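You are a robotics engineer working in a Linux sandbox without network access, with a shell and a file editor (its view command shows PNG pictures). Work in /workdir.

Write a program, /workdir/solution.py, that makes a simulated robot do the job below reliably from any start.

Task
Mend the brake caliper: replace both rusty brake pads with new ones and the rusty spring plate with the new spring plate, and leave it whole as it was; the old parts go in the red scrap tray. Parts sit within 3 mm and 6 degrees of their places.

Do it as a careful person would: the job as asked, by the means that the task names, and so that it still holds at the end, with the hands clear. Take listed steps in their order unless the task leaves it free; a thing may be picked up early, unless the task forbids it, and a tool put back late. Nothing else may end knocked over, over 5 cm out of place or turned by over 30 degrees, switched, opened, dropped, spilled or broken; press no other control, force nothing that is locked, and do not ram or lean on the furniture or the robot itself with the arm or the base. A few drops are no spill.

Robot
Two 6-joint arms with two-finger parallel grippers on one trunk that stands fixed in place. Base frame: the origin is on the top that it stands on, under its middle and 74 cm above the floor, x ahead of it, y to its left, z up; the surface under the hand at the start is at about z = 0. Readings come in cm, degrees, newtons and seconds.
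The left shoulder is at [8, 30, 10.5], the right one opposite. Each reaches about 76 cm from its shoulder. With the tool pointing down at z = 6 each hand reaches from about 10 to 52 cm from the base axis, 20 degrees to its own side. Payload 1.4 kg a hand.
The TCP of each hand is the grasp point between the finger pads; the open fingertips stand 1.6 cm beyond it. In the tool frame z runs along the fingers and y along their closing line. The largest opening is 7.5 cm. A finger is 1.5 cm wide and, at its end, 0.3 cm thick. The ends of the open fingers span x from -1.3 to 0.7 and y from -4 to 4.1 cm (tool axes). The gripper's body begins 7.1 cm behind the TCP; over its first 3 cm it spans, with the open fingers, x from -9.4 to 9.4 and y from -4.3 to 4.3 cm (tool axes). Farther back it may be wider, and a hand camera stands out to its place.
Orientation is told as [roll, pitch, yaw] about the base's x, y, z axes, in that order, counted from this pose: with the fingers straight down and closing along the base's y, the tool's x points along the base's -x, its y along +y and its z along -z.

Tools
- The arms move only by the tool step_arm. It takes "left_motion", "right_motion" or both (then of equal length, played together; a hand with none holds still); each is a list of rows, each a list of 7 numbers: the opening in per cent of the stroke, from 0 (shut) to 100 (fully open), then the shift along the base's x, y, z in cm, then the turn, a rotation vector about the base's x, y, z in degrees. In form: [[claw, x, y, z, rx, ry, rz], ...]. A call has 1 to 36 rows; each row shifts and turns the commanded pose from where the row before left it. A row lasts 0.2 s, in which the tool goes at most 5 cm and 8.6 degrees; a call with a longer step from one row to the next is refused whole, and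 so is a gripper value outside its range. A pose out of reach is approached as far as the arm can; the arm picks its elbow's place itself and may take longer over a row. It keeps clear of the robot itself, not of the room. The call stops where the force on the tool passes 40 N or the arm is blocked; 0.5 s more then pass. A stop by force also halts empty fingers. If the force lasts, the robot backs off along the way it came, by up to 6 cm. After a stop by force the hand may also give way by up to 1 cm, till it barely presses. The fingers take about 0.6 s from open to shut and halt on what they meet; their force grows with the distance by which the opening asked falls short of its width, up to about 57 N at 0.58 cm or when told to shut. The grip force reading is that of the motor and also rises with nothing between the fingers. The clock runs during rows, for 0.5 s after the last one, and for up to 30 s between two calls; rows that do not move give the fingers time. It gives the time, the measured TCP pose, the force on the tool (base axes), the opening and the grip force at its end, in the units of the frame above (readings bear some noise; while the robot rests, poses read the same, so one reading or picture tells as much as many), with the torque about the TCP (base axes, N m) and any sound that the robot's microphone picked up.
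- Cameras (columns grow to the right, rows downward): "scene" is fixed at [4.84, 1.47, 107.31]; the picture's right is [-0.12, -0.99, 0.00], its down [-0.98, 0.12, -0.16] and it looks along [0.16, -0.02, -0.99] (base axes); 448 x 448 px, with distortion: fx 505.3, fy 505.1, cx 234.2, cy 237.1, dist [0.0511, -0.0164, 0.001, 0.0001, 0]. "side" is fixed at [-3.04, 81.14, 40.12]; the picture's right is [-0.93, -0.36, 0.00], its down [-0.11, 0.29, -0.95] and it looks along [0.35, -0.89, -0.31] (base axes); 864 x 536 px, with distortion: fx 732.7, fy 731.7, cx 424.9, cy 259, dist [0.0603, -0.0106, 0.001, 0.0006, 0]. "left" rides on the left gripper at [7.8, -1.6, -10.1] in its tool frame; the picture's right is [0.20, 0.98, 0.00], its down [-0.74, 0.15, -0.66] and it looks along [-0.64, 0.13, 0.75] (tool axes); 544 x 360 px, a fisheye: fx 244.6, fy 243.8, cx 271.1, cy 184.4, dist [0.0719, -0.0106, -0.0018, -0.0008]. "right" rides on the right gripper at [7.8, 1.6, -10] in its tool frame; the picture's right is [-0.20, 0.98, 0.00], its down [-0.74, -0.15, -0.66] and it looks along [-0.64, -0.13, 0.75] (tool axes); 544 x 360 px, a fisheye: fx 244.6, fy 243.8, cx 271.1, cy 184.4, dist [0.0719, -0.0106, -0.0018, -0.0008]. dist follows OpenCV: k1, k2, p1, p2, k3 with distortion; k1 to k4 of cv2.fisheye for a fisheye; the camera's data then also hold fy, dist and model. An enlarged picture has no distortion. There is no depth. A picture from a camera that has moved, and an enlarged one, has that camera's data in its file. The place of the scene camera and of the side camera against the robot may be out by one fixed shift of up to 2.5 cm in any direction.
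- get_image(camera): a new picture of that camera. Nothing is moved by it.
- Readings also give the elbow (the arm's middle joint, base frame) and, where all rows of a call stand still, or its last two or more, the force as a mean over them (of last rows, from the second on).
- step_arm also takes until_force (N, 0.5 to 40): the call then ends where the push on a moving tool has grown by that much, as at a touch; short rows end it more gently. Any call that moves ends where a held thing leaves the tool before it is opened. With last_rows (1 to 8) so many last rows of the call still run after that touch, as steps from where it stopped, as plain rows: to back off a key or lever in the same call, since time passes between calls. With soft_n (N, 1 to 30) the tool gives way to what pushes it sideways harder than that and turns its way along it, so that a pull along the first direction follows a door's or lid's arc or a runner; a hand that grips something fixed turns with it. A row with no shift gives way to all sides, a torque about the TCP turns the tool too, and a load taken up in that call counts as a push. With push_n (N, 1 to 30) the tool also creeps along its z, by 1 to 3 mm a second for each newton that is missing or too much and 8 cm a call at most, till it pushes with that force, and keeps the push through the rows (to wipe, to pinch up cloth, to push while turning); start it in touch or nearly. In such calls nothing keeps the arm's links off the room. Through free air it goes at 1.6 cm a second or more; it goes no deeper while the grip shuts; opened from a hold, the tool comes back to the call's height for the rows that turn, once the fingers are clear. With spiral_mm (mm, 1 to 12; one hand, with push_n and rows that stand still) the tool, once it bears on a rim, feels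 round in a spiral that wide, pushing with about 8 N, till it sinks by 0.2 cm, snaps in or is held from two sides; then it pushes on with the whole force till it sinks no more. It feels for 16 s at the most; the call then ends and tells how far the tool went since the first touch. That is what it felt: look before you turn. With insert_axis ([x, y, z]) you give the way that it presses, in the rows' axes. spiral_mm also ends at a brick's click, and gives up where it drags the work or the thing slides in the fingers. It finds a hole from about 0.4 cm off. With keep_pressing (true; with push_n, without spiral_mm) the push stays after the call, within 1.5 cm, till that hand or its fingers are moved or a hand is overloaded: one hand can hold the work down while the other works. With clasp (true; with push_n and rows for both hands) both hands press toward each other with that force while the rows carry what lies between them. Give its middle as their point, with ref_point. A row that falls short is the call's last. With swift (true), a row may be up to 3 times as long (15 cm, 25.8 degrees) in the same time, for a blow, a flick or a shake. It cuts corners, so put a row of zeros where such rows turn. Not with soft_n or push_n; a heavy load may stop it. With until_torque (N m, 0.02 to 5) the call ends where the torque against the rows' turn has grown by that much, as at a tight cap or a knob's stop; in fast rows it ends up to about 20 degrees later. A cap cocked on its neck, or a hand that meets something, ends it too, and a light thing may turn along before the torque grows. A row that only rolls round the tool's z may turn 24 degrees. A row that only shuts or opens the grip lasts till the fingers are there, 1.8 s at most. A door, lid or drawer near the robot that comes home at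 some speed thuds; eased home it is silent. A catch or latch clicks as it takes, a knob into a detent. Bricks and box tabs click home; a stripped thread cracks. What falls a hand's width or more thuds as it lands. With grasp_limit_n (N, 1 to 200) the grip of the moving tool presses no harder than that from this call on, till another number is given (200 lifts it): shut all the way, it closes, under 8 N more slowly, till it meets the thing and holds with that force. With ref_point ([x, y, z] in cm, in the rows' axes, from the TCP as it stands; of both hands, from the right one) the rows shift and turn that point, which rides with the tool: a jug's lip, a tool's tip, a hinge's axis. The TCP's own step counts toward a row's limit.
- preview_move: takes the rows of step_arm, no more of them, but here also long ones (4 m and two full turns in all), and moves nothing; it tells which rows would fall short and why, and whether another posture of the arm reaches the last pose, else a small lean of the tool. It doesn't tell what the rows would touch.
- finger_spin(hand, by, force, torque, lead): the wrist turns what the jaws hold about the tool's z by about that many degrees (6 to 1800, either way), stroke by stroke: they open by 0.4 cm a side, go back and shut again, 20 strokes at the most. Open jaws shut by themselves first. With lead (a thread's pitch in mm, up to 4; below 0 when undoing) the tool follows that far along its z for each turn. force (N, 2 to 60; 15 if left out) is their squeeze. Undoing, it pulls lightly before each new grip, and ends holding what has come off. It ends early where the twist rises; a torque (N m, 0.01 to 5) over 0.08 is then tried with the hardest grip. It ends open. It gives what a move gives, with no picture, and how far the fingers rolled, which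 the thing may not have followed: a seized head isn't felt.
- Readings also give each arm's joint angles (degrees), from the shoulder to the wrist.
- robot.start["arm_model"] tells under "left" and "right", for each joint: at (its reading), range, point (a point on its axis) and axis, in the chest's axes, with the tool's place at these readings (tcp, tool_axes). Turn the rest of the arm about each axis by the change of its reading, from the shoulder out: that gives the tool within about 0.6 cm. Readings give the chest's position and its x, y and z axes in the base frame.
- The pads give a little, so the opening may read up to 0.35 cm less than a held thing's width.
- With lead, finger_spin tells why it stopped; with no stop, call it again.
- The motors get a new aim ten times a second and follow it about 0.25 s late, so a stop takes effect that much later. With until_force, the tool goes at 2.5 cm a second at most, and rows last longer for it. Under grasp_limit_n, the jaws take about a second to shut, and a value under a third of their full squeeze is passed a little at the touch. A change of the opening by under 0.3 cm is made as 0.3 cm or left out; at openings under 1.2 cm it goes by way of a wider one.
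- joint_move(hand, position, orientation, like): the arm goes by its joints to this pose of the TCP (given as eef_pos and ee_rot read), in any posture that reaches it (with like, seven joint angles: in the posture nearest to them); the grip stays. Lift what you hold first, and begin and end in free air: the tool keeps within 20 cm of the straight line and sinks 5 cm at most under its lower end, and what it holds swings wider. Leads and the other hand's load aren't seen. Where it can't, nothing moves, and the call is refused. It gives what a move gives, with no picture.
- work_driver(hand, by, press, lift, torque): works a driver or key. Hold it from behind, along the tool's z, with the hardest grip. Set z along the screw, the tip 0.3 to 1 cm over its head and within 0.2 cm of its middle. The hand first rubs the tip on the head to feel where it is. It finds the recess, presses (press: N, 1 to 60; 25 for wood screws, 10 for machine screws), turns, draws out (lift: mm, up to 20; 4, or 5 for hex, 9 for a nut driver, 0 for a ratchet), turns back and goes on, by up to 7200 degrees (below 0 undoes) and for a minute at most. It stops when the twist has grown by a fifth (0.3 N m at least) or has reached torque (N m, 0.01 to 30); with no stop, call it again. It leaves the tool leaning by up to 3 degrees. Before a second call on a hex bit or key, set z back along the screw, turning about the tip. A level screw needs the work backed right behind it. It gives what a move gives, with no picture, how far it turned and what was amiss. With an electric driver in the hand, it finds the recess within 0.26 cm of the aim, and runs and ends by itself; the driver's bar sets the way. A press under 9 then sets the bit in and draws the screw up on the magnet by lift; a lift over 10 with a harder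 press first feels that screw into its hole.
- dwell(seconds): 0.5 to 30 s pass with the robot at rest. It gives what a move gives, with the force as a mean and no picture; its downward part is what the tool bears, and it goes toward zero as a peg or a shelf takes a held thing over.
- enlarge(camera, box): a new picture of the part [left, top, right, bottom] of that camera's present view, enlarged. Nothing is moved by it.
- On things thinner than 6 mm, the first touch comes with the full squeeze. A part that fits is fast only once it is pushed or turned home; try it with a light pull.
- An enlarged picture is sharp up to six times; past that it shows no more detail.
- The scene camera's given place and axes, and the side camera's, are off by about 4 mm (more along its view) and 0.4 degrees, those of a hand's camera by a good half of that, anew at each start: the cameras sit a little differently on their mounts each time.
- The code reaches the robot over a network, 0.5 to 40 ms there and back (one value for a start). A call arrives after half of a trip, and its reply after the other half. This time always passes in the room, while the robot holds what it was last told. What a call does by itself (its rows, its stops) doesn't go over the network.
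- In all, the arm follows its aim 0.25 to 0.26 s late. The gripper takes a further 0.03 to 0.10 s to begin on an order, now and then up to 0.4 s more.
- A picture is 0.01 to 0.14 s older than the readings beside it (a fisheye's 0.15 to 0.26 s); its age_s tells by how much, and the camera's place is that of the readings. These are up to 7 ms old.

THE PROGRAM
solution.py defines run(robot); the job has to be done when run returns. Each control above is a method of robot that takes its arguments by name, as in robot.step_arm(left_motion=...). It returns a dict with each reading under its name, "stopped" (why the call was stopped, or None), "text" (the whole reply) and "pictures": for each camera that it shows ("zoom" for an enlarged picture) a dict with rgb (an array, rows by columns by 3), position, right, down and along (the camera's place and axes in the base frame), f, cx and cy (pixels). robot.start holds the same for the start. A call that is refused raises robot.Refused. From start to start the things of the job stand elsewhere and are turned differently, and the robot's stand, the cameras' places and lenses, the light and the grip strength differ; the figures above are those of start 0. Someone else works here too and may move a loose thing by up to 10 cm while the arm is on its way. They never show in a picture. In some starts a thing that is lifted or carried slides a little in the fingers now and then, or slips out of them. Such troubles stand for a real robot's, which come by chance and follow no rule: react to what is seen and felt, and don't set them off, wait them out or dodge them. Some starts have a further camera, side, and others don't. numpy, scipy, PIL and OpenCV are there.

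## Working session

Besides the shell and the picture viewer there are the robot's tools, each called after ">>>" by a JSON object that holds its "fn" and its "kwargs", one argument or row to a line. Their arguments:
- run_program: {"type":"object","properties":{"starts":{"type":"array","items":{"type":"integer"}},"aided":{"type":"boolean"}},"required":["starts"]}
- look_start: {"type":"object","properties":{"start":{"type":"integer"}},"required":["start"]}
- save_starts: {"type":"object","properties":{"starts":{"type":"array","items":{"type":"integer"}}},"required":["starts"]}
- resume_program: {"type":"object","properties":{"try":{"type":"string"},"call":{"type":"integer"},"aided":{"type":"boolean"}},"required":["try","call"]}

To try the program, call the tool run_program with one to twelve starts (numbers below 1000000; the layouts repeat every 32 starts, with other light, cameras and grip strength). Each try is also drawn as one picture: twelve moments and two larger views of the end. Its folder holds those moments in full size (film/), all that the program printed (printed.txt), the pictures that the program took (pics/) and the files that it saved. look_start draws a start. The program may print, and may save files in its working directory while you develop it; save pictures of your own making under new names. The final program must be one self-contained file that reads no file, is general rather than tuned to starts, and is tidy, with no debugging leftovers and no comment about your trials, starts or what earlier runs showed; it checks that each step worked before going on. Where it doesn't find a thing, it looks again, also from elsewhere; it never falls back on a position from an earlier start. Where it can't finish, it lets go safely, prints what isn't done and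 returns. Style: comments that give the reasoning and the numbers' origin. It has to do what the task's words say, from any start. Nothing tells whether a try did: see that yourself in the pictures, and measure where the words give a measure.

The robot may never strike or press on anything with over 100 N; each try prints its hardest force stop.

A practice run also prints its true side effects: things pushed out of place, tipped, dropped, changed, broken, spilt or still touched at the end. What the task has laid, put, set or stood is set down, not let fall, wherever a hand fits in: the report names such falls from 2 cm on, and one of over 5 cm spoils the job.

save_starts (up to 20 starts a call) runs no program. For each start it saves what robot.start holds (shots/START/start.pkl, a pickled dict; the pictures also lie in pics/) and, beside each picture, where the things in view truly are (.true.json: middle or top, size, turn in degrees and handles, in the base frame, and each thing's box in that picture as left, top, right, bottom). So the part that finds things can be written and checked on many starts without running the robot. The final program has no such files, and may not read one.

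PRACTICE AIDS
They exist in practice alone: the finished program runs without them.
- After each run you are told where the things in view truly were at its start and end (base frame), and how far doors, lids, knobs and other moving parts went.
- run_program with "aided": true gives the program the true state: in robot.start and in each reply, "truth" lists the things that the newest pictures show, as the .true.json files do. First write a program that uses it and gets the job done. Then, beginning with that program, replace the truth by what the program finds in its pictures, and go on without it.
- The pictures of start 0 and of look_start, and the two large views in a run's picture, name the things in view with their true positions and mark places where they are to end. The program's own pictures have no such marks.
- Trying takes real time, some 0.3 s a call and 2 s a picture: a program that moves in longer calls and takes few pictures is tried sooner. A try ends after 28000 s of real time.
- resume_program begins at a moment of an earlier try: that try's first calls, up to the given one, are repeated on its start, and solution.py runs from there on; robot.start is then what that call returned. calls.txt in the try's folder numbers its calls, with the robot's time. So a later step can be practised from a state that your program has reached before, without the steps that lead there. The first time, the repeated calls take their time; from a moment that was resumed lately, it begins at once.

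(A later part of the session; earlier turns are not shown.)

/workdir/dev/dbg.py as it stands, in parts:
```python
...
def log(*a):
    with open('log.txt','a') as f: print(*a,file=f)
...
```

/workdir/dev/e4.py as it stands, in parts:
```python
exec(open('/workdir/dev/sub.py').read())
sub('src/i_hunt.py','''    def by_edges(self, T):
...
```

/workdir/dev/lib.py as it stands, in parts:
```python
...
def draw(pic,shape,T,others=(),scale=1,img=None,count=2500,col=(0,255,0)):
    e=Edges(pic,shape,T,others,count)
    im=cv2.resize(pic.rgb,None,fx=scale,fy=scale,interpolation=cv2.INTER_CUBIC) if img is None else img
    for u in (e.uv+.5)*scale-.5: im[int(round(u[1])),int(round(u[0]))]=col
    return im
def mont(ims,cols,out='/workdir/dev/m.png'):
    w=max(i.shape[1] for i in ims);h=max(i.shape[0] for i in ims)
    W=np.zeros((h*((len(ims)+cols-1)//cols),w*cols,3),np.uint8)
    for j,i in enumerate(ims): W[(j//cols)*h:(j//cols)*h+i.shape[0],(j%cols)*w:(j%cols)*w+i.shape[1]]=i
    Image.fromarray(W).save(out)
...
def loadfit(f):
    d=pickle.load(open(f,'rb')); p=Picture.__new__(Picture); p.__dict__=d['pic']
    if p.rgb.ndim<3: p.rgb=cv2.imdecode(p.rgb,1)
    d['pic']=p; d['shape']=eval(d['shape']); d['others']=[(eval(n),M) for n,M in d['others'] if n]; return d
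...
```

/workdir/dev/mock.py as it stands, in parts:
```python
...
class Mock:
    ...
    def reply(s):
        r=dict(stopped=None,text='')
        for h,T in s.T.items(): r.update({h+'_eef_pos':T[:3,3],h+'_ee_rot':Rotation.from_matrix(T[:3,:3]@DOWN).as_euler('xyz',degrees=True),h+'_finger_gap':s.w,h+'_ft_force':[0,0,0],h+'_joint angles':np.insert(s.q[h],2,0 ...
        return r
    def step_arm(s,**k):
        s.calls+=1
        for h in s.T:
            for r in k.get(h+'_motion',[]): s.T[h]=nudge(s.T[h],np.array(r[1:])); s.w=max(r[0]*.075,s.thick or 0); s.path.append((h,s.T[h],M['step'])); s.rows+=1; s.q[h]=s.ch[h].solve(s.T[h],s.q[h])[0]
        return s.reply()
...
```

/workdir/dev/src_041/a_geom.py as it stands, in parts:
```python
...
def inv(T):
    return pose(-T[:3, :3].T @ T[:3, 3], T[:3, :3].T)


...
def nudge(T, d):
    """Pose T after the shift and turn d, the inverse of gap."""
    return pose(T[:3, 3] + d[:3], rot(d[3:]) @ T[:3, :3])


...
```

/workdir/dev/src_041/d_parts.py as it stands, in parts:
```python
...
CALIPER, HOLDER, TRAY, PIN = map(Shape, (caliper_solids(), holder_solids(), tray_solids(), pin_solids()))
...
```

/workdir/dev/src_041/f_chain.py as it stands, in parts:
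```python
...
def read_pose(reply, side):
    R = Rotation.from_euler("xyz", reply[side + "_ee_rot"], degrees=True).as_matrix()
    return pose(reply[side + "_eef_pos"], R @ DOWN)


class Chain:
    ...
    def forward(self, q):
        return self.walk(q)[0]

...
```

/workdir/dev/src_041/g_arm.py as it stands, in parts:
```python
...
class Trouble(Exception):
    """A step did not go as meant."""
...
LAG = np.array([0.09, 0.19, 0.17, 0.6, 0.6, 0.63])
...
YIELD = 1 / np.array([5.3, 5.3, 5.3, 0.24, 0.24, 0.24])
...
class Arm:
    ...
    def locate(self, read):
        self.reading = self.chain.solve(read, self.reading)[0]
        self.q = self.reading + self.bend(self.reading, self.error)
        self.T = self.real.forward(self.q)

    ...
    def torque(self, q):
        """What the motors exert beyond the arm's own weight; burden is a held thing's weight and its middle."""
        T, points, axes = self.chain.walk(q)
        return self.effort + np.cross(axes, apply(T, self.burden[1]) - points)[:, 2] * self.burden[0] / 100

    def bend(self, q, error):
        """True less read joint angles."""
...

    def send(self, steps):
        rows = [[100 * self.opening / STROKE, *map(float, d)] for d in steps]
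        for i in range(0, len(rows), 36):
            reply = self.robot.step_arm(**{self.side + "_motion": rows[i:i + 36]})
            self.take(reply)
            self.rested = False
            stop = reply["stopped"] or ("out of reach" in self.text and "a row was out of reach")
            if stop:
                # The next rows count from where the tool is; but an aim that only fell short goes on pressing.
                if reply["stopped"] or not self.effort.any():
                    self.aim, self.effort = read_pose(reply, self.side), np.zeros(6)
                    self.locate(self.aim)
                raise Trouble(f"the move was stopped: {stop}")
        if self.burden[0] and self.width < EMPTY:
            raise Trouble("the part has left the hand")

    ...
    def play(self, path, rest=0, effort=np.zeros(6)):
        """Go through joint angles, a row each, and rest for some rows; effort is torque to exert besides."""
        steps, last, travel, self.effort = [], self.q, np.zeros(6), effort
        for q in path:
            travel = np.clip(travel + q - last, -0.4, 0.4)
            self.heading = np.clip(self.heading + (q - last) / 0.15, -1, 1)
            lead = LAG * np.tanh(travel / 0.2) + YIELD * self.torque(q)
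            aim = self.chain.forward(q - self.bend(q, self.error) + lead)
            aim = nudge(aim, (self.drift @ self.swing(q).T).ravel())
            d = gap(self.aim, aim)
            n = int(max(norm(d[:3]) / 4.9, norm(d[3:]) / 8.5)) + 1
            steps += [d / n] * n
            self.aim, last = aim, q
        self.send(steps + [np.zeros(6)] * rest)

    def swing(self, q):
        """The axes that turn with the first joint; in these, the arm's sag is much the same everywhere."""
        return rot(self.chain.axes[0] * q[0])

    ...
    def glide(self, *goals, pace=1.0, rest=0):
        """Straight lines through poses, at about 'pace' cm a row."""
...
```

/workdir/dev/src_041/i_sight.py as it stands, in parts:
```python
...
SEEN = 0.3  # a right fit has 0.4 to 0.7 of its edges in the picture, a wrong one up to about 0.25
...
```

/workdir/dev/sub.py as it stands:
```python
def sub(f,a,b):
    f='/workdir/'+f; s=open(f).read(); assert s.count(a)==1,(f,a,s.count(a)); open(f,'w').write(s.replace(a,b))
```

```bash
cd /workdir && sed -n '/===== fit_pin/,$p' runs/041_start332/log.txt | grep -v "settle    glide\|drive     bear" | cut -c1-150 | head -110
```

```text
===== fit_pin pin #356 708s
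===== pick pin  #356 708s
  hold wanted 1.26 tip [ 1.46  0.   -0.5 ] dir [ 0.12  0.   -0.99] world dir [ 0.15 -0.08 -0.99] x [-0.86  0.48 -0.17] 0s
    reaches   travel T [ 10.8  -20.47   6.43] e [0.16 0.07 0.15] [0.2 0.1 0.2] f [-2. -0.  1.] w 2.82  #357
  f074_PIN sight 0.54 317 [-0.04  0.13  0.01  0.02 -0.14 -0.12]
    close_on  push   T [ 10.51 -20.4    3.17] e [-0.08  0.04  0.04] [-0.2  0.3 -0.1] f [-0. -2.  3.] w 2.82  #361
    close_on  push   T [ 10.52 -20.39   1.86] e [-0.05  0.04  0.06] [-0.   0.3 -0.1] f [-0. -0.  2.] w 2.82  #362
    pick      lift   H [  9.48 -20.62   1.32] e [ 0.08  0.08 -0.06] [-0.  -0.2  0.1] f [ 0.  0. -4.] w 1.12  #364
    pick      lift   H [  9.5  -20.6    2.17] e [0.1  0.1  0.03] [-0.  -0.1  0.1] f [-0. -1. -3.] w 1.12  #365
    pick      lift   H [  9.41 -20.69   2.85] e [ 0.02  0.01 -0.05] [-0.1  0.2  0. ] f [-0.  1. -4.] w 1.12  #366
    pick      lift   H [  9.44 -20.61   3.64] e [0.05 0.09 0.  ] [-0.1  0.1  0.2] f [-0.  1. -3.] w 1.12  #367
  f075_PIN <genexpr> 0.63 341 [-0.15 -0.02  0.1  -0.    0.92  0.08]
  grip change NOT SEEN
    reaches   travel H [ 7.02 -4.61 13.34] e [ 0.03  0.06 -0.07] [ 0.  0. -0.] f [-5. -5. -2.] w 1.12  #370
  f076_CALIPER sight_caliper 0.55 771 [ 0.01 -0.01 -0.01  0.2   0.05  0.08]
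    thread_pi glide  H [14.48 -4.41 11.48] e [-0.02 -0.09  0.05] [0.2 0.1 0.1] f [-9. -4. -4.] w 1.12  #373
  f077_PIN <genexpr> 0.51 346 [-0.4   0.01  0.4   0.01  3.47 -0.22]
  f078_PIN <genexpr> 0.53 350 [-0.34  0.    0.65 -0.   10.98 -0.21]
  f079_PIN <genexpr> 0.56 348 [ -0.42   0.02  -0.14   0.02 -11.96  -0.26]
  grip change [ 0.37  0.01 -0.34  0.05  4.04  0.26]
    thread_pi glide  H [13.84 -4.01  8.34] e [-0.15 -0.2  -0.16] [-0.5  0.6  0. ] f [8. 3. 1.] w 1.12  #376
    thread_pi push   H [12.74 -3.74  8.54] e [ 0.01  0.07 -0.04] [-0.2 -0.1 -0.1] f [9. 5. 0.] w 1.12  #378
    thread_pi push   H [12.31 -3.9   8.64] e [ 0.07 -0.09  0.06] [-0.  -0.  -0.1] f [8. 3. 2.] w 1.12  #379
    thread_pi push   H [12.1  -3.77  8.56] e [0.33 0.04 0.  ] [ 0.3 -0.8 -0.2] f [8. 3. 1.] w 1.12  #380
    thread_pi push   H [12.01 -3.73  8.65] e [0.7  0.07 0.13] [ 0.4 -1.9 -0.2] f [9. 2. 2.] w 1.12  #381
    thread_pi push   H [12.73 -3.8   9.04] e [0.02 0.1  0.02] [-0.   0.2  0. ] f [8. 4. 2.] w 1.12  #387
    thread_pi push   H [12.31 -3.86  8.96] e [ 0.07  0.03 -0.06] [-0.  -0.1 -0.1] f [7. 4. 2.] w 1.12  #388
    thread_pi push   H [12.08 -3.83  8.91] e [ 0.31  0.05 -0.09] [ 0.2 -0.7 -0.3] f [8. 3. 1.] w 1.12  #389
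    thread_pi push   H [12.   -3.75  8.99] e [0.69 0.13 0.02] [ 0.2 -1.7 -0.2] f [8. 2. 2.] w 1.12  #390
    thread_pi push   H [12.76 -3.75  8.05] e [ 0.04 -0.01 -0.09] [-0.1  0.2 -0.1] f [7. 4. 2.] w 1.12  #393
    thread_pi push   H [12.38 -3.66  8.02] e [ 0.14  0.07 -0.12] [ 0.1  0.  -0.2] f [8. 4. 1.] w 1.12  #394
    thread_pi push   H [12.08 -3.64  8.11] e [ 0.31  0.1  -0.01] [-0.1 -0.7 -0.2] f [7. 4. 2.] w 1.12  #395
    thread_pi push   H [12.02 -3.63  8.22] e [0.71 0.1  0.13] [ 0.2 -1.5 -0.2] f [10.  1.  2.] w 1.12  #396
    thread_pi push   H [12.78 -3.9   9.44] e [ 0.07  0.08 -0.04] [-0.1  0.3 -0. ] f [7. 3. 2.] w 1.12  #399
    thread_pi push   H [12.28 -3.89  9.36] e [ 0.05  0.09 -0.12] [-0.   0.4  0. ] f [8. 4. 2.] w 1.12  #400
    thread_pi push   H [11.85 -3.93  9.38] e [ 0.09  0.04 -0.1 ] [-0.   0.4  0. ] f [8. 3. 2.] w 1.12  #401
    thread_pi push   H [11.5  -3.86  9.41] e [ 0.22  0.11 -0.06] [-0.   0.1 -0.1] f [7. 4. 2.] w 1.12  #402
    thread_pi push   H [11.03 -3.8   9.46] e [ 0.23  0.17 -0.  ] [-0.   0.  -0.1] f [7. 4. 2.] w 1.12  #403
    fit_pin   push   H [10.3  -3.72  8.58] e [-0.08  0.07  0.09] [-0.1  0.4 -0.1] f [7. 3. 3.] w 1.12  #404
    fit_pin   push   H [ 9.87 -3.72  8.48] e [0.12 0.07 0.  ] [ 0.1  0.1 -0.2] f [6. 3. 3.] w 1.12  #405
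    fit_pin   push   H [ 9.25 -3.72  8.44] e [ 0.14  0.09 -0.05] [-0.1  0.2  0. ] f [6. 4. 1.] w 1.12  #406
    fit_pin   push   H [ 8.68 -3.69  8.48] e [0.21 0.11 0.01] [ 0.  -0.2  0. ] f [7. 2. 3.] w 1.12  #407
    fit_pin   push   H [ 8.54 -3.64  8.6 ] e [0.68 0.16 0.17] [ 0.1 -1.7 -0.1] f [8. 2. 3.] w 1.12  #408
    fit_pin   push   H [ 8.38 -3.64  8.57] e [1.15 0.15 0.17] [-0.  -2.7 -0.3] f [10.  1.  3.] w 1.12  #409
   >> heard: snap
    fit_pin   bear   H [ 3.43 -3.75  8.81] e [-0.12  0.02  0.02] [-0.1  0.4 -0.3] f [18. -1.  1.] w 1.12 F 16.1 #424
    fit_pin   bear   H [ 3.41 -3.76  8.79] e [-0.02 -0.02 -0.02] [ 0.2  0.  -0.3] f [20.  1.  3.] w 1.12 F 16.1 #425
    fit_pin   bear   H [ 3.39 -3.74  8.81] e [-0.02  0.02  0.02] [-0.1  0.1 -0.2] f [-3. -5. -5.] w 1.12 F 1.9 #426
    let_go    glide  T [ 5.77 -4.52 14.62] e [0.1  0.23 0.1 ] [ 0.4 -0.3 -0. ] f [-2. -1. -4.] w 3.04  #428
  f080_PIN sight_lodged 0.61 119 [ 0.09 -0.01 -0.   -0.    0.01  0.02]
===== fit_pin pin #430 799s
===== pick pin  #430 799s
  hold wanted 1.26 tip [ 1.46  0.   -0.5 ] dir [ 0.12  0.   -0.99] world dir [ 0.11 -0.13 -0.98] x [-0.65  0.74 -0.17] 0s
    reaches   travel T [ 15.21 -30.59   6.31] e [ 0.09 -0.1   0.01] [-0.4  0.1 -0.2] f [1. 1. 2.] w 3.04  #431
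  f081_PIN sight 0.65 319 [-0.04  0.13  0.02  0.   -0.13 -0.32]
    close_on  push   T [ 14.99 -30.36   3.07] e [-0.12  0.06 -0.02] [0.1 0.6 0.2] f [-0. -1.  2.] w 3.04  #437
    close_on  push   T [ 15.02 -30.28   1.86] e [-0.07  0.09  0.04] [0.  0.2 0.1] f [-1. -0.  4.] w 3.04  #438
    pick      lift   H [ 13.99 -30.15   1.3 ] e [ 0.1   0.06 -0.11] [ 0.1 -0.2  0.1] f [ 1. -1. -4.] w 1.15  #440
    pick      lift   H [ 14.   -30.15   1.92] e [ 0.11  0.06 -0.24] [ 0.1 -0.   0.2] f [-0. -0. -4.] w 1.15  #441
    pick      lift   H [ 14.   -30.15   2.87] e [ 0.11  0.07 -0.04] [-0.2 -0.2  0.2] f [ 0. -2. -4.] w 1.15  #442
    pick      lift   H [ 13.94 -30.18   3.59] e [ 0.05  0.04 -0.07] [-0.1 -0.1  0.2] f [-1. -0. -4.] w 1.15  #443
  f082_PIN <genexpr> 0.72 343 [-0.12 -0.02  0.1  -0.    0.95  0.12]
  grip change NOT SEEN
    reaches   travel H [ 6.76  2.98 13.37] e [-0.24  0.05 -0.04] [ 0.1  0.2 -0. ] f [7. 6. 3.] w 1.15  #446
  f083_CALIPER sight_caliper 0.65 792 [ 0.07 -0.02  0.09  0.03 -0.19 -0.06]
    thread_pi glide  H [14.52  3.26 11.61] e [ 0.02 -0.03  0.18] [ 0.4 -0.1 -0.1] f [-8. -5. -5.] w 1.15  #449
  f084_PIN <genexpr> 0.51 345 [-0.43  0.01  0.43  0.01  2.45 -0.25]
  f085_PIN <genexpr> 0.52 348 [-0.43  0.01  0.13  0.02 -4.82 -0.32]
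  f086_PIN <genexpr> 0.56 351 [ -0.43   0.01  -0.13   0.03 -12.59  -0.35]
  grip change [ 0.36  0.   -0.35  0.07  3.41  0.35]
    thread_pi glide  H [13.8   3.57  8.37] e [-0.19 -0.22 -0.13] [-0.9  0.7  0. ] f [8. 6. 3.] w 1.15  #452
    thread_pi push   H [12.84  3.8   8.53] e [ 0.12  0.01 -0.05] [ 0.   0.1 -0.2] f [9. 7. 2.] w 1.15  #454
    thread_pi push   H [12.23  3.85  8.54] e [-0.01  0.07 -0.04] [ 0.1 -0.1  0.1] f [7. 6. 2.] w 1.15  #455
    thread_pi push   H [12.06  3.86  8.64] e [0.29 0.08 0.09] [ 0.2 -0.8 -0.1] f [9. 6. 2.] w 1.15  #456
    thread_pi push   H [12.    3.9   8.59] e [0.7  0.11 0.05] [ 0.4 -1.5 -0.1] f [9. 3. 2.] w 1.15  #457
    thread_pi push   H [12.7   3.64  8.92] e [-0.02 -0.06 -0.11] [-0.1  0.2  0.1] f [9. 6. 1.] w 1.15  #460
    thread_pi push   H [12.26  3.63  8.88] e [ 0.02 -0.08 -0.15] [-0.1  0.2 -0. ] f [8. 6. 2.] w 1.15  #461
    thread_pi push   H [12.08  3.73  8.94] e [ 0.31  0.02 -0.06] [ 0.1 -0.4 -0.1] f [8. 6. 3.] w 1.15  #462
    thread_pi push   H [11.99  3.81  9.  ] e [0.69 0.1  0.02] [ 0.  -1.4 -0.3] f [10.  5.  3.] w 1.15  #463
    thread_pi push   H [12.57  3.86  8.1 ] e [-0.15 -0.01 -0.03] [-0.2 -0.  -0.1] f [8. 6. 1.] w 1.15  #468
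    thread_pi push   H [12.36  4.06  8.16] e [0.12 0.21 0.03] [-0.  -0.3  0.1] f [7. 6. 2.] w 1.15  #469
    thread_pi push   H [12.06  3.97  8.06] e [ 0.29  0.11 -0.05] [ 0.4 -0.8 -0. ] f [9. 6. 2.] w 1.15  #470
    thread_pi push   H [12.02  3.97  8.11] e [0.72 0.09 0.02] [ 0.3 -1.5 -0.4] f [10.  6.  2.] w 1.15  #471
    thread_pi push   H [12.74  3.62  9.4 ] e [ 0.03  0.   -0.07] [-0.3  0.3 -0. ] f [9. 6. 2.] w 1.15  #473
    thread_pi push   H [12.32  3.6   9.39] e [ 0.09 -0.03 -0.08] [-0.   0.1 -0.2] f [9. 6. 2.] w 1.15  #474
    thread_pi push   H [11.79  3.69  9.37] e [ 0.03  0.06 -0.09] [ 0.   0.1 -0.1] f [8. 6. 2.] w 1.15  #475
    thread_pi push   H [11.47  3.75  9.39] e [ 0.18  0.12 -0.07] [ 0.2 -0.2 -0.3] f [8. 6. 0.] w 1.15  #476
    thread_pi push   H [11.05  3.78  9.39] e [ 0.24  0.14 -0.07] [ 0.2 -0.2 -0.2] f [7. 5. 0.] w 1.15  #477
    fit_pin   push   H [10.47  3.83  8.5 ] e [0.06 0.02 0.01] [ 0.   0.2 -0.3] f [6. 6. 3.] w 1.15  #478
    fit_pin   push   H [9.89 3.85 8.39] e [ 0.13  0.04 -0.09] [ 0.1  0.1 -0.3] f [8. 7. 2.] w 1.15  #479
    fit_pin   push   H [9.28 3.87 8.4 ] e [ 0.16  0.06 -0.08] [ 0.1  0.1 -0.3] f [8. 6. 2.] w 1.15  #480
    fit_pin   push   H [8.65 3.87 8.4 ] e [ 0.16  0.06 -0.07] [-0.  -0.3 -0.3] f [7. 4. 2.] w 1.15  #481
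    fit_pin   push   H [8.51 4.   8.47] e [0.65 0.2  0.02] [ 0.1 -1.1 -0.1] f [9. 4. 2.] w 1.15  #482
    fit_pin   push   H [8.32 3.99 8.47] e [1.08 0.17 0.06] [ 0.6 -2.4 -0.4] f [9. 1. 2.] w 1.15  #483
   >> heard: snap
    fit_pin   bear   H [3.44 3.83 8.74] e [-0.05 -0.   -0.01] [ 0.1  0.5 -0.1] f [17.  3.  3.] w 1.15 F 12.6 #497
    fit_pin   bear   H [3.45 3.84 8.68] e [ 0.01  0.01 -0.04] [ 0.  -0.1 -0.2] f [ 8. -6. -3.] w 1.15 F 12.6 #498
    fit_pin   bear   H [3.45 3.87 8.67] e [ 0.01  0.03 -0.02] [-0.2  0.1 -0.2] f [3. 2. 1.] w 1.15 F 1.5 #499
    let_go    glide  T [ 5.21  2.93 14.43] e [0.   0.11 0.07] [ 0.1 -0.2 -0.1] f [-2. -0. -2.] w 3.04  #501
  f087_PIN sight_lodged 0.53 116 [ 0.03  0.    0.   -0.   -0.    0.07]
===== stand_back #503 887s
===== withdraw #503 887s
    reaches   travel T [  4.87 -30.66  28.07] e [0.25 0.11 0.07] [0.5 0.2 0.2] f [3. 1. 4.] w 3.04  #504
```

```bash
cd /workdir && grep -n -B14 -A22 "TROUBLE the move was stopped: a row was out of reach @set_down" runs/041_start336/log.txt | cut -c1-210; grep -n -B22 -A16 "does not sit right" runs/041_start324/log.txt | cut -c1-170
```

```text
203-    take_out  lift   H [-2.45 -0.02 10.36] e [-0.   -0.01  0.06] [-0.  -0.2  0.2] f [-1. -5. -8.] w 0.46  #225
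204-  f050_OLD_PAD <genexpr> 0.42 488 [ 0.01 -0.1   0.05 -0.36 -0.02  0.06]
205-  f051_OLD_PAD <genexpr> 0.49 522 [ 0.04 -0.75  0.11 -6.3  -0.2  -0.15]
206-  grip change [ 0.01  0.02 -0.05 -0.13  1.7   0.22]
207-    reaches   travel H [41.09 -1.91  4.25] e [-0.23  0.   -0.48] [-0.4  0.7  0.3] f [1. 1. 1.] w 0.46  #228
208-  f052_TRAY sight 0.59 247 [-0.28 -0.    0.05  0.2   0.04  0.15]
209-  f053_OLD_PAD <genexpr> 0.54 490 [-0.   -0.42 -0.41 -2.53 -0.01  0.2 ]
210-  f054_OLD_PAD <genexpr> 0.54 509 [  0.02  -2.1   -0.07 -16.03  -0.14   0.02]
211-  grip change [ 0.14  0.    0.41 -0.06 -0.03  0.07]
212-    settle    glide  H [41.18 -2.09  1.63] e [-0.4  -0.16 -0.4 ] [-0.5  1.  -0.1] f [0. 0. 1.] w 0.46  #232
213-    settle    glide  H [41.6  -1.92  2.11] e [-0.06 -0.03 -0.01] [-0.   0.2 -0.1] f [-8. -4. -3.] w 0.46  #233
214-    set_down  push   H [41.51 -1.97  1.3 ] e [-0.14 -0.07 -0.21] [-0.1  0.3 -0.1] f [-1. -0.  1.] w 0.46  #234
215-    set_down  push   H [41.61 -1.84  0.82] e [-0.05  0.05 -0.1 ] [-0.1  0.2 -0.1] f [-0.  0.  1.] w 0.46  #235
216-   >> right hand out of reach, approached as far as the arm can: row 1 (row 1: the arm can't take that pose from this posture; short by 0.0 cm and 5.0 degrees)
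217:TROUBLE the move was stopped: a row was out of reach @set_down,let_go,jaws,send #236
218-===== withdraw #236 535s
219-===== relocate rusty pad #236 535s
220-   >> right hand out of reach, approached as far as the arm can: row 28 (row 28: joint 4 at its end (1 is at the shoulder); short by 0.7 cm and 5.0 degrees)
221-TROUBLE the move was stopped: a row was out of reach @sail,play,play,send #237
222-    reaches   travel T [35.27 -6.48 17.06] e [1.12 0.92 1.46] [-2.3 -6.1  7.5] f [-8. -2. -2.] w 7.5  #237
223-===== withdraw #237 544s
224-===== relocate rusty pad #237 544s
225-    reaches   travel T [34.23 -7.44 15.92] e [ 0.08 -0.03  0.33] [ 0.5 -0.1 -0.5] f [13.  1.  5.] w 7.5  #238
226-  f055_TRAY sight 0.76 251 [ 0.42 -0.05  0.15 -0.08  0.03 -0.01]
227-    reaches   travel T [34.07 -7.52 15.74] e [-0.08 -0.12  0.14] [-0.2 -1.1 -1.1] f [6. 1. 1.] w 7.5  #242
228-    reaches   travel T [33.16 -1.01 11.18] e [ 0.01 -0.1   0.12] [ 0.3 -0.2 -0.1] f [-5. -4. -0.] w 7.5  #245
229-  L056_OLD_PAD close [ 57.13 -51.07   1.11] 3 truth []
230-     agree 0.52 [ 57.46 -51.18   1.49] up [-1.   -0.    0.03] apart 1.11 6s
231-  -> [('rusty pad', [60.5, -54.3, 0.4], 134)] [[2.5, 0.0, -2.9], [1.9, 0.3, -1.9]]
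232-===== scrap rusty pad #247 570s
233-===== fit_pad new pad #247 570s
234-===== pick new pad  #247 571s
235-  hold wanted 0.5 tip [-0.25  0.    6.6 ] dir [ 0.   -0.34 -0.94] world dir [ 0.3   0.16 -0.94] x [-0.83 -0.45 -0.34] 0s
236-    reaches   travel T [-26.67  -0.92  13.14] e [-0.29 -0.1   0.24] [-0.4  0.   0.2] f [-1.  5.  3.] w 2.37  #248
237-  f057_NEW_PAD sight 0.53 612 [-0.13 -0.19  0.08 -0.4  -0.32 -0.01]
238-    settle    glide  T [-26.23  -0.68  11.23] e [-0.05  0.05  0.16] [-0.1 -0.2 -0.2] f [-4.  3.  2.] w 2.37  #251
239-    settle    glide  T [-26.33  -0.61  11.18] e [-0.15  0.12  0.11] [ 0.4  0.1 -0.1] f [-4.  4.  2.] w 2.37  #252
307-  f071_CALIPER sight_caliper 0.51 701 [-0.18  0.   -0.03 -0.22  0.08  0.31]
308-  f072_NEW_PAD <genexpr> 0.46 615 [-0.   -0.05  0.04 -0.09  0.04  0.05]
309-  grip change [ 0.03 -0.   -0.04 -0.03  0.05 -0.06]
310-    settle    glide  H [ 2.02 -0.04  9.82] e [ 0.05 -0.05  0.02] [ 0.1 -0.1 -0. ] f [3. 5. 0.] w 0.48  #323
311-    fit_pad   push   H [1.98 0.08 9.26] e [-0.02  0.07 -0.04] [ 0.1 -0.2 -0.1] f [3. 5. 1.] w 0.48  #324
312-    fit_pad   push   H [1.99 0.05 8.81] e [0.01 0.06 0.01] [-0.  -0.1 -0.1] f [3. 5. 2.] w 0.48  #325
313-    fit_pad   push   H [1.98 0.07 8.41] e [-0.    0.06  0.11] [ 0.1 -0.1 -0. ] f [2. 6. 1.] w 0.48  #326
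314-    fit_pad   push   H [1.87 0.   7.81] e [-0.11 -0.01  0.01] [ 0.1 -0.1  0.1] f [ 3.  6. -0.] w 0.48  #327
315-    fit_pad   push   H [2.01 0.02 7.4 ] e [0.02 0.01 0.1 ] [ 0.1 -0.1 -0.1] f [-1.  0. -0.] w 0.48  #328
316-    fit_pad   push   H [2.27 0.03 7.3 ] e [-0.13  0.04  0.  ] [-0.  -0.  -0.2] f [-4. -5. -7.] w 0.48  #329
317-    fit_pad   push   H [ 2.68 -0.07  7.28] e [-0.13 -0.09 -0.02] [ 0.2  0.1 -0.1] f [-4. -5. -7.] w 0.48  #330
318-    fit_pad   push   H [ 2.72 -0.11  6.68] e [-0.06 -0.07 -0.02] [-0.3  0.3  0.1] f [2. 4. 1.] w 0.48  #331
319-    fit_pad   push   H [ 2.65 -0.07  6.16] e [-0.15 -0.04  0.06] [-0.2  0.2  0.2] f [ 3.  5. -0.] w 0.48  #332
320-    fit_pad   push   H [ 2.73 -0.11  5.49] e [-0.06 -0.07 -0.01] [-0.2  0.3 -0.1] f [2. 6. 0.] w 0.48  #333
321-    fit_pad   push   H [ 2.57 -0.    4.93] e [ 0.06 -0.02 -0.01] [ 0.1 -0.3 -0.2] f [ 4.  5. -1.] w 0.48  #334
322-    fit_pad   push   H [2.63 0.03 4.39] e [0.12 0.   0.01] [ 0.2 -0.3 -0.2] f [-1. -2. -2.] w 0.48  #335
323-    fit_pad   push   H [2.67 0.01 3.87] e [ 0.17 -0.    0.05] [ 0.1 -0.2 -0.3] f [-0. -0.  0.] w 0.48  #336
324-    fit_pad   push   H [ 2.6  -0.03  3.28] e [ 0.1  -0.03  0.02] [-0.  -0.2 -0.3] f [ 2.  2. -0.] w 0.48  #337
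325-    fit_pad   push   H [2.55 0.07 2.89] e [0.04 0.06 0.19] [ 0.1 -0.2 -0.1] f [ 0. -0. -1.] w 0.48  #338
326-    let_go    glide  T [ 2.41  0.18 15.7 ] e [ 0.07  0.19 -0.  ] [ 0.5 -0.4  0.1] f [-2. -4. -4.] w 2.38  #340
327-  f073_NEW_PAD sight_lodged 0.44 393 [-0.09 -0.09  0.09 -0.12  0.65 -0.11]
328-  f074_NEW_PAD sight_lodged 0.45 396 [-0.09 -0.19 -0.81 -0.46  0.53 -0.12]
329:TROUBLE the new pad does not sit right @persist,g,fit_pad,leave #342
330-===== withdraw #342 723s
331-===== relocate new pad #342 723s
332-    reaches   travel T [ 3.06 -2.68 17.64] e [-0.2  -0.01  0.08] [-0.4  0.4  0.1] f [-1. -1. -2.] w 2.38  #343
333-  f075_NEW_SPRING sight 0.00 0 [0. 0. 0. 0. 0. 0.]
334-    reaches   travel T [ 0.01 -3.15 17.35] e [ 0.02 -0.08 -0.04] [ 0.2 -0.2 -0.2] f [2. 3. 5.] w 2.38  #347
335-    reaches   travel T [-4.18 -0.49 16.05] e [-0.07 -0.1  -0.03] [-0.4  0.   0.1] f [ 3. -5. -3.] w 2.38  #350
336-  L076_NEW_PAD close [ 32.75 -23.75   7.46] 3 truth []
337-     agree 0.42 [ 32.77 -23.71   7.29] up [-0. -0.  1.] apart 0.53 57s
338-  -> [('new pad', [33.3, -24.3, 2.9], -46)] [[0.5, -0.7, -2.6], [0.7, -0.2, -1.3]]
339-===== fit_pad new pad #352 799s
340-===== fit_spring new spring plate #352 799s
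341-===== pick new spring plate  #352 799s
342-  hold wanted 1.6 tip [0.  0.  1.9] dir [ 0.31  0.   -0.95] world dir [ 0.14  0.28 -0.95] x [-0.4  -0.86 -0.31] 0s
343-    reaches   travel T [-7.2  12.17  7.93] e [ 0.04 -0.09  0.11] [ 0.2 -0.  -0.1] f [-0.  0.  3.] w 2.77  #353
344-  f077_NEW_SPRING sight 0.52 749 [-0.04  0.04  0.06 -0.21 -0.12 -0.16]
345-    settle    glide  T [-7.27 12.06  6.01] e [-0.01 -0.14  0.04] [-0.3 -0.  -0.1] f [0. 0. 2.] w 2.77  #356
```

```bash
cd /workdir && cat > solution.py <<'EOF'
import numpy as np
def run(robot):
    def show(t,r):
        print(t,r['right_eef_pos'],r['right_ee_rot'],r['right_finger_gap'],r['right_joint angles'],r['stopped'],[l for l in r['text'].split('\n') if not l.startswith(('left_','right_','clock','chest'))])
    r=robot.start; show('start',r)
    w=100*r['right_finger_gap']/7.5
    r=robot.step_arm(right_motion=[[100,0,0,0,0,0,0]]*2); show('open',r)
    r=robot.step_arm(right_motion=[[100,0,0,0,0,0,0]]*2); show('again',r)
    r=robot.step_arm(right_motion=[[100,0,0,1,0,0,0]]*4+[[100,0,0,0,0,0,0]]*2); show('up',r)
    r=robot.step_arm(right_motion=[[20,0,0,0,0,0,0]]*4); show('narrow',r)
    try:
        r=robot.joint_move(hand='right',position=list(r['right_eef_pos']),orientation=list(r['right_ee_rot']),like=list(r['right_joint angles'])); show('jm',r)
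    except robot.Refused as e: print('refused',e)
    r=robot.step_arm(right_motion=[[20,0,0,0,0,0,0]]*2); show('rest',r)
EOF
cat > dev/t60.py <<'EOF'
import glob,re
for d in sorted(glob.glob('runs/0[34][0-9]_start*/log.txt')):
    L=open(d).read()
    for m in re.finditer(r'thread_pi glide.*?\n((?:  f\d+_PIN <genexpr>.*\n)+)  grip change (.*)\n((?:(?!=====|    fit_pin ).*\n)*)',L):
        P=[l for l in m[3].split('\n') if 'thread_pi push' in l]
        if not P: continue
        z=float(re.search(r'H \[(.*?)\]',P[-1])[1].split()[2])
        if m[2]!='NOT SEEN' or len(P)>5: print(d[5:-8],len(P),'z %.1f'%z,m[2],[' '.join(l.split()[:3:2]) for l in m[1].strip().split('\n')])
        else: print('.',end='')
EOF
python3 dev/t60.py
```

```text
....................................................040_start296 4 z 8.6 [-0.15 -0.    0.19 -0.01 -6.03 -0.08] ['f091_PIN 0.48', 'f092_PIN 0.56', 'f093_PIN 0.58']
.................041_start324 5 z 8.6 [-0.18  0.01  0.46  0.01  0.01  0.05] ['f094_PIN 0.57']
..........041_start332 17 z 9.5 [ 0.37  0.01 -0.34  0.05  4.04  0.26] ['f077_PIN 0.51', 'f078_PIN 0.53', 'f079_PIN 0.56']
041_start332 17 z 9.4 [ 0.36  0.   -0.35  0.07  3.41  0.35] ['f084_PIN 0.51', 'f085_PIN 0.52', 'f086_PIN 0.56']
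........
```

>>> {"fn": "resume_program", "kwargs": {
  "try": "041_start336",
  "call": 235
}}

```text
start 336: the program ran to its end; ended at 334 s after 6 calls; force stops 0; side effects: none; picture: runs/042_start336/film.png
truly, at the start (base frame, cm): new blue brake pad middle [15.8, -9.5, 4.8], turned -61.0 degrees; new blue brake pad middle [13.1, -4.6, 4.8], turned 119.0 degrees; new spring plate middle [12.0, 19.0, 1.7], turned 114.0 degrees; pad pin middle [29.4, -25.6, 8.4], turned -45.0 degrees; pad pin middle [34.8, -20.2, 8.4], turned -45.0 degrees; rusty brake pad middle [32.8, -23.6, 7.2], turned -45.0 degrees; rusty brake pad middle [30.2, -21.0, 7.2], turned 135.0 degrees; rusty spring plate middle [31.5, -22.3, 8.9], turned -45.0 degrees; red scrap tray inside top [56.2, -42.1, 0.4], turned -45.0 degrees; pad paste tub middle [26.2, 31.8, 2.8], turned -57.0 degrees; caliper cleaner aerosol middle [17.7, 41.7, 10.0], turned -37.0 degrees; pad holder middle [14.5, -7.0, 1.2], turned -61.0 degrees; red scrap tray middle [56.2, -42.1, 1.8], turned -45.0 degrees; leaflet middle [58.1, -5.0, 13.3], turned -47.0 degrees; sleeve case middle [67.5, 46.5, 16.8], turned 140.0 degrees; sleeve case lid middle [66.5, 45.4, 22.3], turned to -0.0 degrees (shut 0.0, open 105.0)
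truly, at the end (base frame, cm): new blue brake pad middle [15.8, -9.5, 4.8], turned -61.0 degrees; new blue brake pad middle [13.1, -4.6, 4.8], turned 119.0 degrees; new spring plate middle [12.0, 19.0, 1.7], turned 114.0 degrees; pad pin middle [25.8, -47.6, 0.5], turned 46.0 degrees; pad pin middle [28.9, -41.1, 0.5], turned -112.0 degrees; rusty brake pad middle [63.9, -41.9, 1.2], turned -45.0 degrees; rusty brake pad middle [56.9, -50.0, 1.2], turned 135.0 degrees; rusty spring plate middle [47.0, -40.8, 2.1], turned -45.0 degrees; red scrap tray inside top [56.3, -42.1, 0.4], turned -45.0 degrees; red scrap tray middle [56.3, -42.1, 1.8], turned -45.0 degrees; caliper cleaner aerosol middle [17.7, 41.7, 10.0], turned -37.0 degrees; pad paste tub middle [26.2, 31.8, 2.8], turned -57.0 degrees; caliper brush middle [83.7, -30.1, 1.9], turned -36.0 degrees; leaflet middle [58.1, -5.0, 13.3], turned -47.0 degrees
truly, parts that move: sleeve case lid turns from 0 (shut) to 105 (open) degrees: -0 at the start, -0 to -0 on the way, -0 at the end
start [54.86, -48.66, 4.98] [-50.8, -13.4, 59.7] 0.46 [-15.3, 24.8, 0.0, 111.8, -8.6, 93.4, -70.2] None ["right joints allow a turn about the tool's z of: [190.0, -40.0]"]
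open [54.7, -48.57, 4.74] [-49.9, -13.3, 59.5] 7.5 [-15.2, 24.9, 0.0, 111.6, -7.6, 93.4, -70.1] None ["right hand out of reach, approached as far as the arm can: row 1 (row 1: the arm can't take that pose from this posture; short by 0.0 cm and 4.0 degrees)", "right joints allow a turn about the tool's z of: [190.0, -40.0]"]
again [54.71, -48.57, 4.75] [-49.9, -13.3, 59.5] 7.5 [-15.2, 24.9, 0.0, 111.6, -7.6, 93.4, -70.1] None ["right joints allow a turn about the tool's z of: [190.0, -40.0]"]
up [56.14, -49.24, 10.26] [-50.6, -13.5, 59.3] 7.5 [-15.6, 22.4, 0.0, 101.7, 4.1, 93.3, -70.1] None ["right joints allow a turn about the tool's z of: [190.0, -40.0]"]
narrow [56.08, -49.3, 10.42] [-50.7, -13.7, 59.4] 1.47 [-15.7, 22.1, 0.0, 101.8, 4.1, 93.1, -70.1] None ["right joints allow a turn about the tool's z of: [190.0, -40.0]"]
jm [56.09, -49.29, 10.39] [-50.7, -13.7, 59.4] 1.47 [-15.7, 22.2, 0.0, 101.8, 4.1, 93.1, -70.1] None []
rest [56.09, -49.29, 10.38] [-50.7, -13.7, 59.4] 1.47 [-15.7, 22.2, 0.0, 101.8, 4.1, 93.1, -70.1] None ["right joints allow a turn about the tool's z of: [190.0, -40.0]"]
```

```bash
cd /workdir && cat > /tmp/e3.py <<'EOF'
exec(open('dev/sub.py').read())
f='src/g_arm.py'
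sub(f,'''            stop = reply["stopped"] or ("out of reach" in self.text and "a row was out of reach")
            if stop:
                # The next rows count from where the tool is; but an aim that only fell short goes on pressing.
                if reply["stopped"] or not self.effort.any():
                    self.aim, self.effort = read_pose(reply, self.side), np.zeros(6)
                    self.locate(self.aim)
                raise Trouble(f"the move was stopped: {stop}")
''','''            if reply["stopped"]:  # the next rows then count from where the tool is
                self.aim, self.effort = read_pose(reply, self.side), np.zeros(6)
                self.locate(self.aim)
                raise Trouble(f"the move was stopped: {reply['stopped']}")
            if "out of reach" in self.text:  # they count from the aim that has brought it there
                self.aim = self.aim_for(self.q)
                raise Trouble("a row was out of reach")
''')
sub(f,'''    def send(self, steps):
''','''    def aim_for(self, q, lead=0.0):
        """The pose to command, so that the arm comes to rest at joint angles q."""
        aim = self.chain.forward(q - self.bend(q, self.error) + YIELD * self.torque(q) + lead)
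        return nudge(aim, (self.drift @ self.swing(q).T).ravel())

    def send(self, steps):
''')
sub(f,'''            lead = LAG * np.tanh(travel / 0.2) + YIELD * self.torque(q)
            aim = self.chain.forward(q - self.bend(q, self.error) + lead)
            aim = nudge(aim, (self.drift @ self.swing(q).T).ravel())
''','''            aim = self.aim_for(q, LAG * np.tanh(travel / 0.2))
''')
EOF
python3 /tmp/e3.py && dev/mk.sh src/*.py dev/state.py dev/dbg.py && python3 - <<'EOF'
exec(open('/workdir/dev/lib.py').read())
ims=[]
for f in ('041_start332/f075','041_start332/f077','041_start332/f079','040_start296/f093'):
    d=loadfit(f'runs/{f}_PIN.pkl'); p=d['pic']; o=[(s,inv(p.T)@M) for s,M in d['others']]
    im=draw(p,PIN,inv(p.T)@d['T'],o,scale=1.4,count=500); 
    if 'f07' in f and '79' not in f: im=draw(p,PIN,inv(p.T)@d['guess'],o,scale=1.4,img=im,count=500,col=(255,0,0))
    ims.append(im)
mont(ims,2)
EOF
sed -n 95,175p src/e_track.py
```

```text
        score = np.average(s / (s + 0.15 ** 2) * pic.inside(uv), 0, self.worth)
        return shifts[score.argmax()], score.max()


def doubt(sizes, about=np.eye(4)):
    """The covariance of a pose whose shifts and turns have these doubts in the frame 'about' of its own."""
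    R, A = about[:3, :3], np.zeros((6, 6))
    A[:3, :3] = A[3:, 3:] = R
    A[:3, 3:] = np.radians(np.cross(about[:3, 3], R.T).T)
    return A @ np.diag(np.square(sizes)) @ A.T


class Fit:
    """A shape's pose T, as fitted to a picture from a guess.

    slack: how far off (cm) the guess may be. prior: the covariance of the guess in the shape's own
    six shifts and turns. others: (shape, pose) of what may hide it or lie behind it.
    score is the share of its edges that the picture shows; spread the covariance of the pose.
    """

    def __init__(self, pic, shape, guess, others, slack, prior):
        self.T, self.score, self.count, self.spread = guess, 0.0, 0, prior
        first = T = inv(pic.T) @ guess
        others = [(s, inv(pic.T) @ M) for s, M in others]
        scale = pic.f[0] / norm(apply(T, shape.middle))
        finest = max(1.0, 0.025 * scale)  # the models are true to about 0.025 cm
        width, stiffness = max(0.5 * slack * scale, finest), np.linalg.inv(self.spread)
        if width > 4 * finest:
            edges, blur = Edges(pic, shape, T, others, 300), max(1.5, width / 8)
            if len(edges.P) < 12:
                return
            shift, _ = edges.best_shift(pic, 2 * width, blur)
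            middle = edges.P.mean(0)
            rate = (pic.pixels(apply(T, middle + 0.01 * np.eye(3))) - pic.pixels(apply(T, middle))).T / 0.01
            gain = self.spread[:3, :3] @ rate.T
            T = T @ pose(gain @ np.linalg.solve(rate @ gain + np.eye(2), shift))
            width = max(3 * blur, 2 * finest)
        for w in np.geomspace(width, finest, 2 + int(2 * np.log(width / finest))):
            edges = Edges(pic, shape, T, others, 800)
            if len(edges.P) < 12:
                return
            offset, weight = edges.candidates(pic, 2.5 * w, round(max(0.7, w / 3), 1))
            J, x, strayed = edges.rates(pic, T), np.zeros(6), gap(np.eye(4), inv(first) @ T)
            for k in range(6):
                like = weight * np.exp(-0.5 * ((offset - (J @ x)[:, None]) / (w * (1 - 0.07 * k))) ** 2)
                total = like.sum(1)
                seen = (like * offset).sum(1) / (total + 1e-9)
                belief = total / (total + 0.15) / (10 * w * w)  # some ten neighbours err together
                H = J.T @ (J * belief[:, None]) + stiffness
                x = np.linalg.solve(H, J.T @ (belief * seen) - stiffness @ strayed)
            T = T @ twist(x)
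        self.T, self.count, self.spread = pic.T @ T, len(J), np.linalg.inv(H)
        self.score = np.average(like.max(1), weights=edges.worth)
```

```bash
cd /workdir && cat dev/mk.sh && ls src dev | head -100 && wc -l src/*.py && diff -r dev/src_041 src
```

```text
#!/bin/bash
cd /workdir; cat "$@" > solution.py; python3 -m py_compile solution.py
dev:
aid.py
aided_ok.py
cam.py
cams.py
cand0.pkl
cand1.pkl
dbg.py
drop.py
drop_new.py
e1.py
e2.py
e3.py
e4.py
feas.py
feat.pkl
fit0.py
fit1.pkl
fit1.py
fit2.pkl
fit2.py
fit3.py
fit4.py
fit5.py
fit6.py
fit7.py
kin.py
lib.py
logger.py
lrows.pkl
lset.pkl
m.png
m2.png
mk.sh
mock.py
mock_all.txt
model0.py
mont.py
old
pick.py
plot.py
rec.sh
resume.py
scenes0.png
scenes1.png
src_026
src_027
src_029
src_030
src_031
src_036
src_039
src_040
src_041
state.py
sub.py
t1.py
t10.py
t11.py
t12.py
t13.py
t14.py
t15.py
t16.py
t17.py
t18.py
t19.py
t2.py
t20.py
t21.py
t22.py
t23.py
t24.py
t24_0.txt
t24_1.txt
t25.py
t26.py
t27.py
t28.py
t29.py
t3.py
t30.py
t31.py
t32.py
t33.py
t34.py
t35.py
t36.py
t37.py
t38.py
t39.py
t4.py
t40.py
t41.py
t42.py
t43.py
t44.py
t5.py
t50.py
t51.py
   105 src/a_geom.py
   110 src/b_cam.py
   113 src/c_shape.py
   100 src/d_parts.py
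   161 src/d_things.py
   149 src/e_track.py
    66 src/f_chain.py
   242 src/g_arm.py
   190 src/h_plan.py
    92 src/i_find.py
   176 src/i_hunt.py
   292 src/i_sight.py
   180 src/j_hand.py
   388 src/k_job.py
  2364 total
diff -r dev/src_041/g_arm.py src/g_arm.py
108a109,113
>     def aim_for(self, q, lead=0.0):
>         """The pose to command, so that the arm comes to rest at joint angles q."""
>         aim = self.chain.forward(q - self.bend(q, self.error) + YIELD * self.torque(q) + lead)
>         return nudge(aim, (self.drift @ self.swing(q).T).ravel())
> 
115,121c120,126
<             stop = reply["stopped"] or ("out of reach" in self.text and "a row was out of reach")
<             if stop:
<                 # The next rows count from where the tool is; but an aim that only fell short goes on pressing.
<                 if reply["stopped"] or not self.effort.any():
<                     self.aim, self.effort = read_pose(reply, self.side), np.zeros(6)
<                     self.locate(self.aim)
<                 raise Trouble(f"the move was stopped: {stop}")
---
>             if reply["stopped"]:  # the next rows then count from where the tool is
>                 self.aim, self.effort = read_pose(reply, self.side), np.zeros(6)
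>                 self.locate(self.aim)
>                 raise Trouble(f"the move was stopped: {reply['stopped']}")
>             if "out of reach" in self.text:  # they count from the aim that has brought it there
>                 self.aim = self.aim_for(self.q)
>                 raise Trouble("a row was out of reach")
135,137c140
<             lead = LAG * np.tanh(travel / 0.2) + YIELD * self.torque(q)
<             aim = self.chain.forward(q - self.bend(q, self.error) + lead)
<             aim = nudge(aim, (self.drift @ self.swing(q).T).ravel())
---
>             aim = self.aim_for(q, LAG * np.tanh(travel / 0.2))
```

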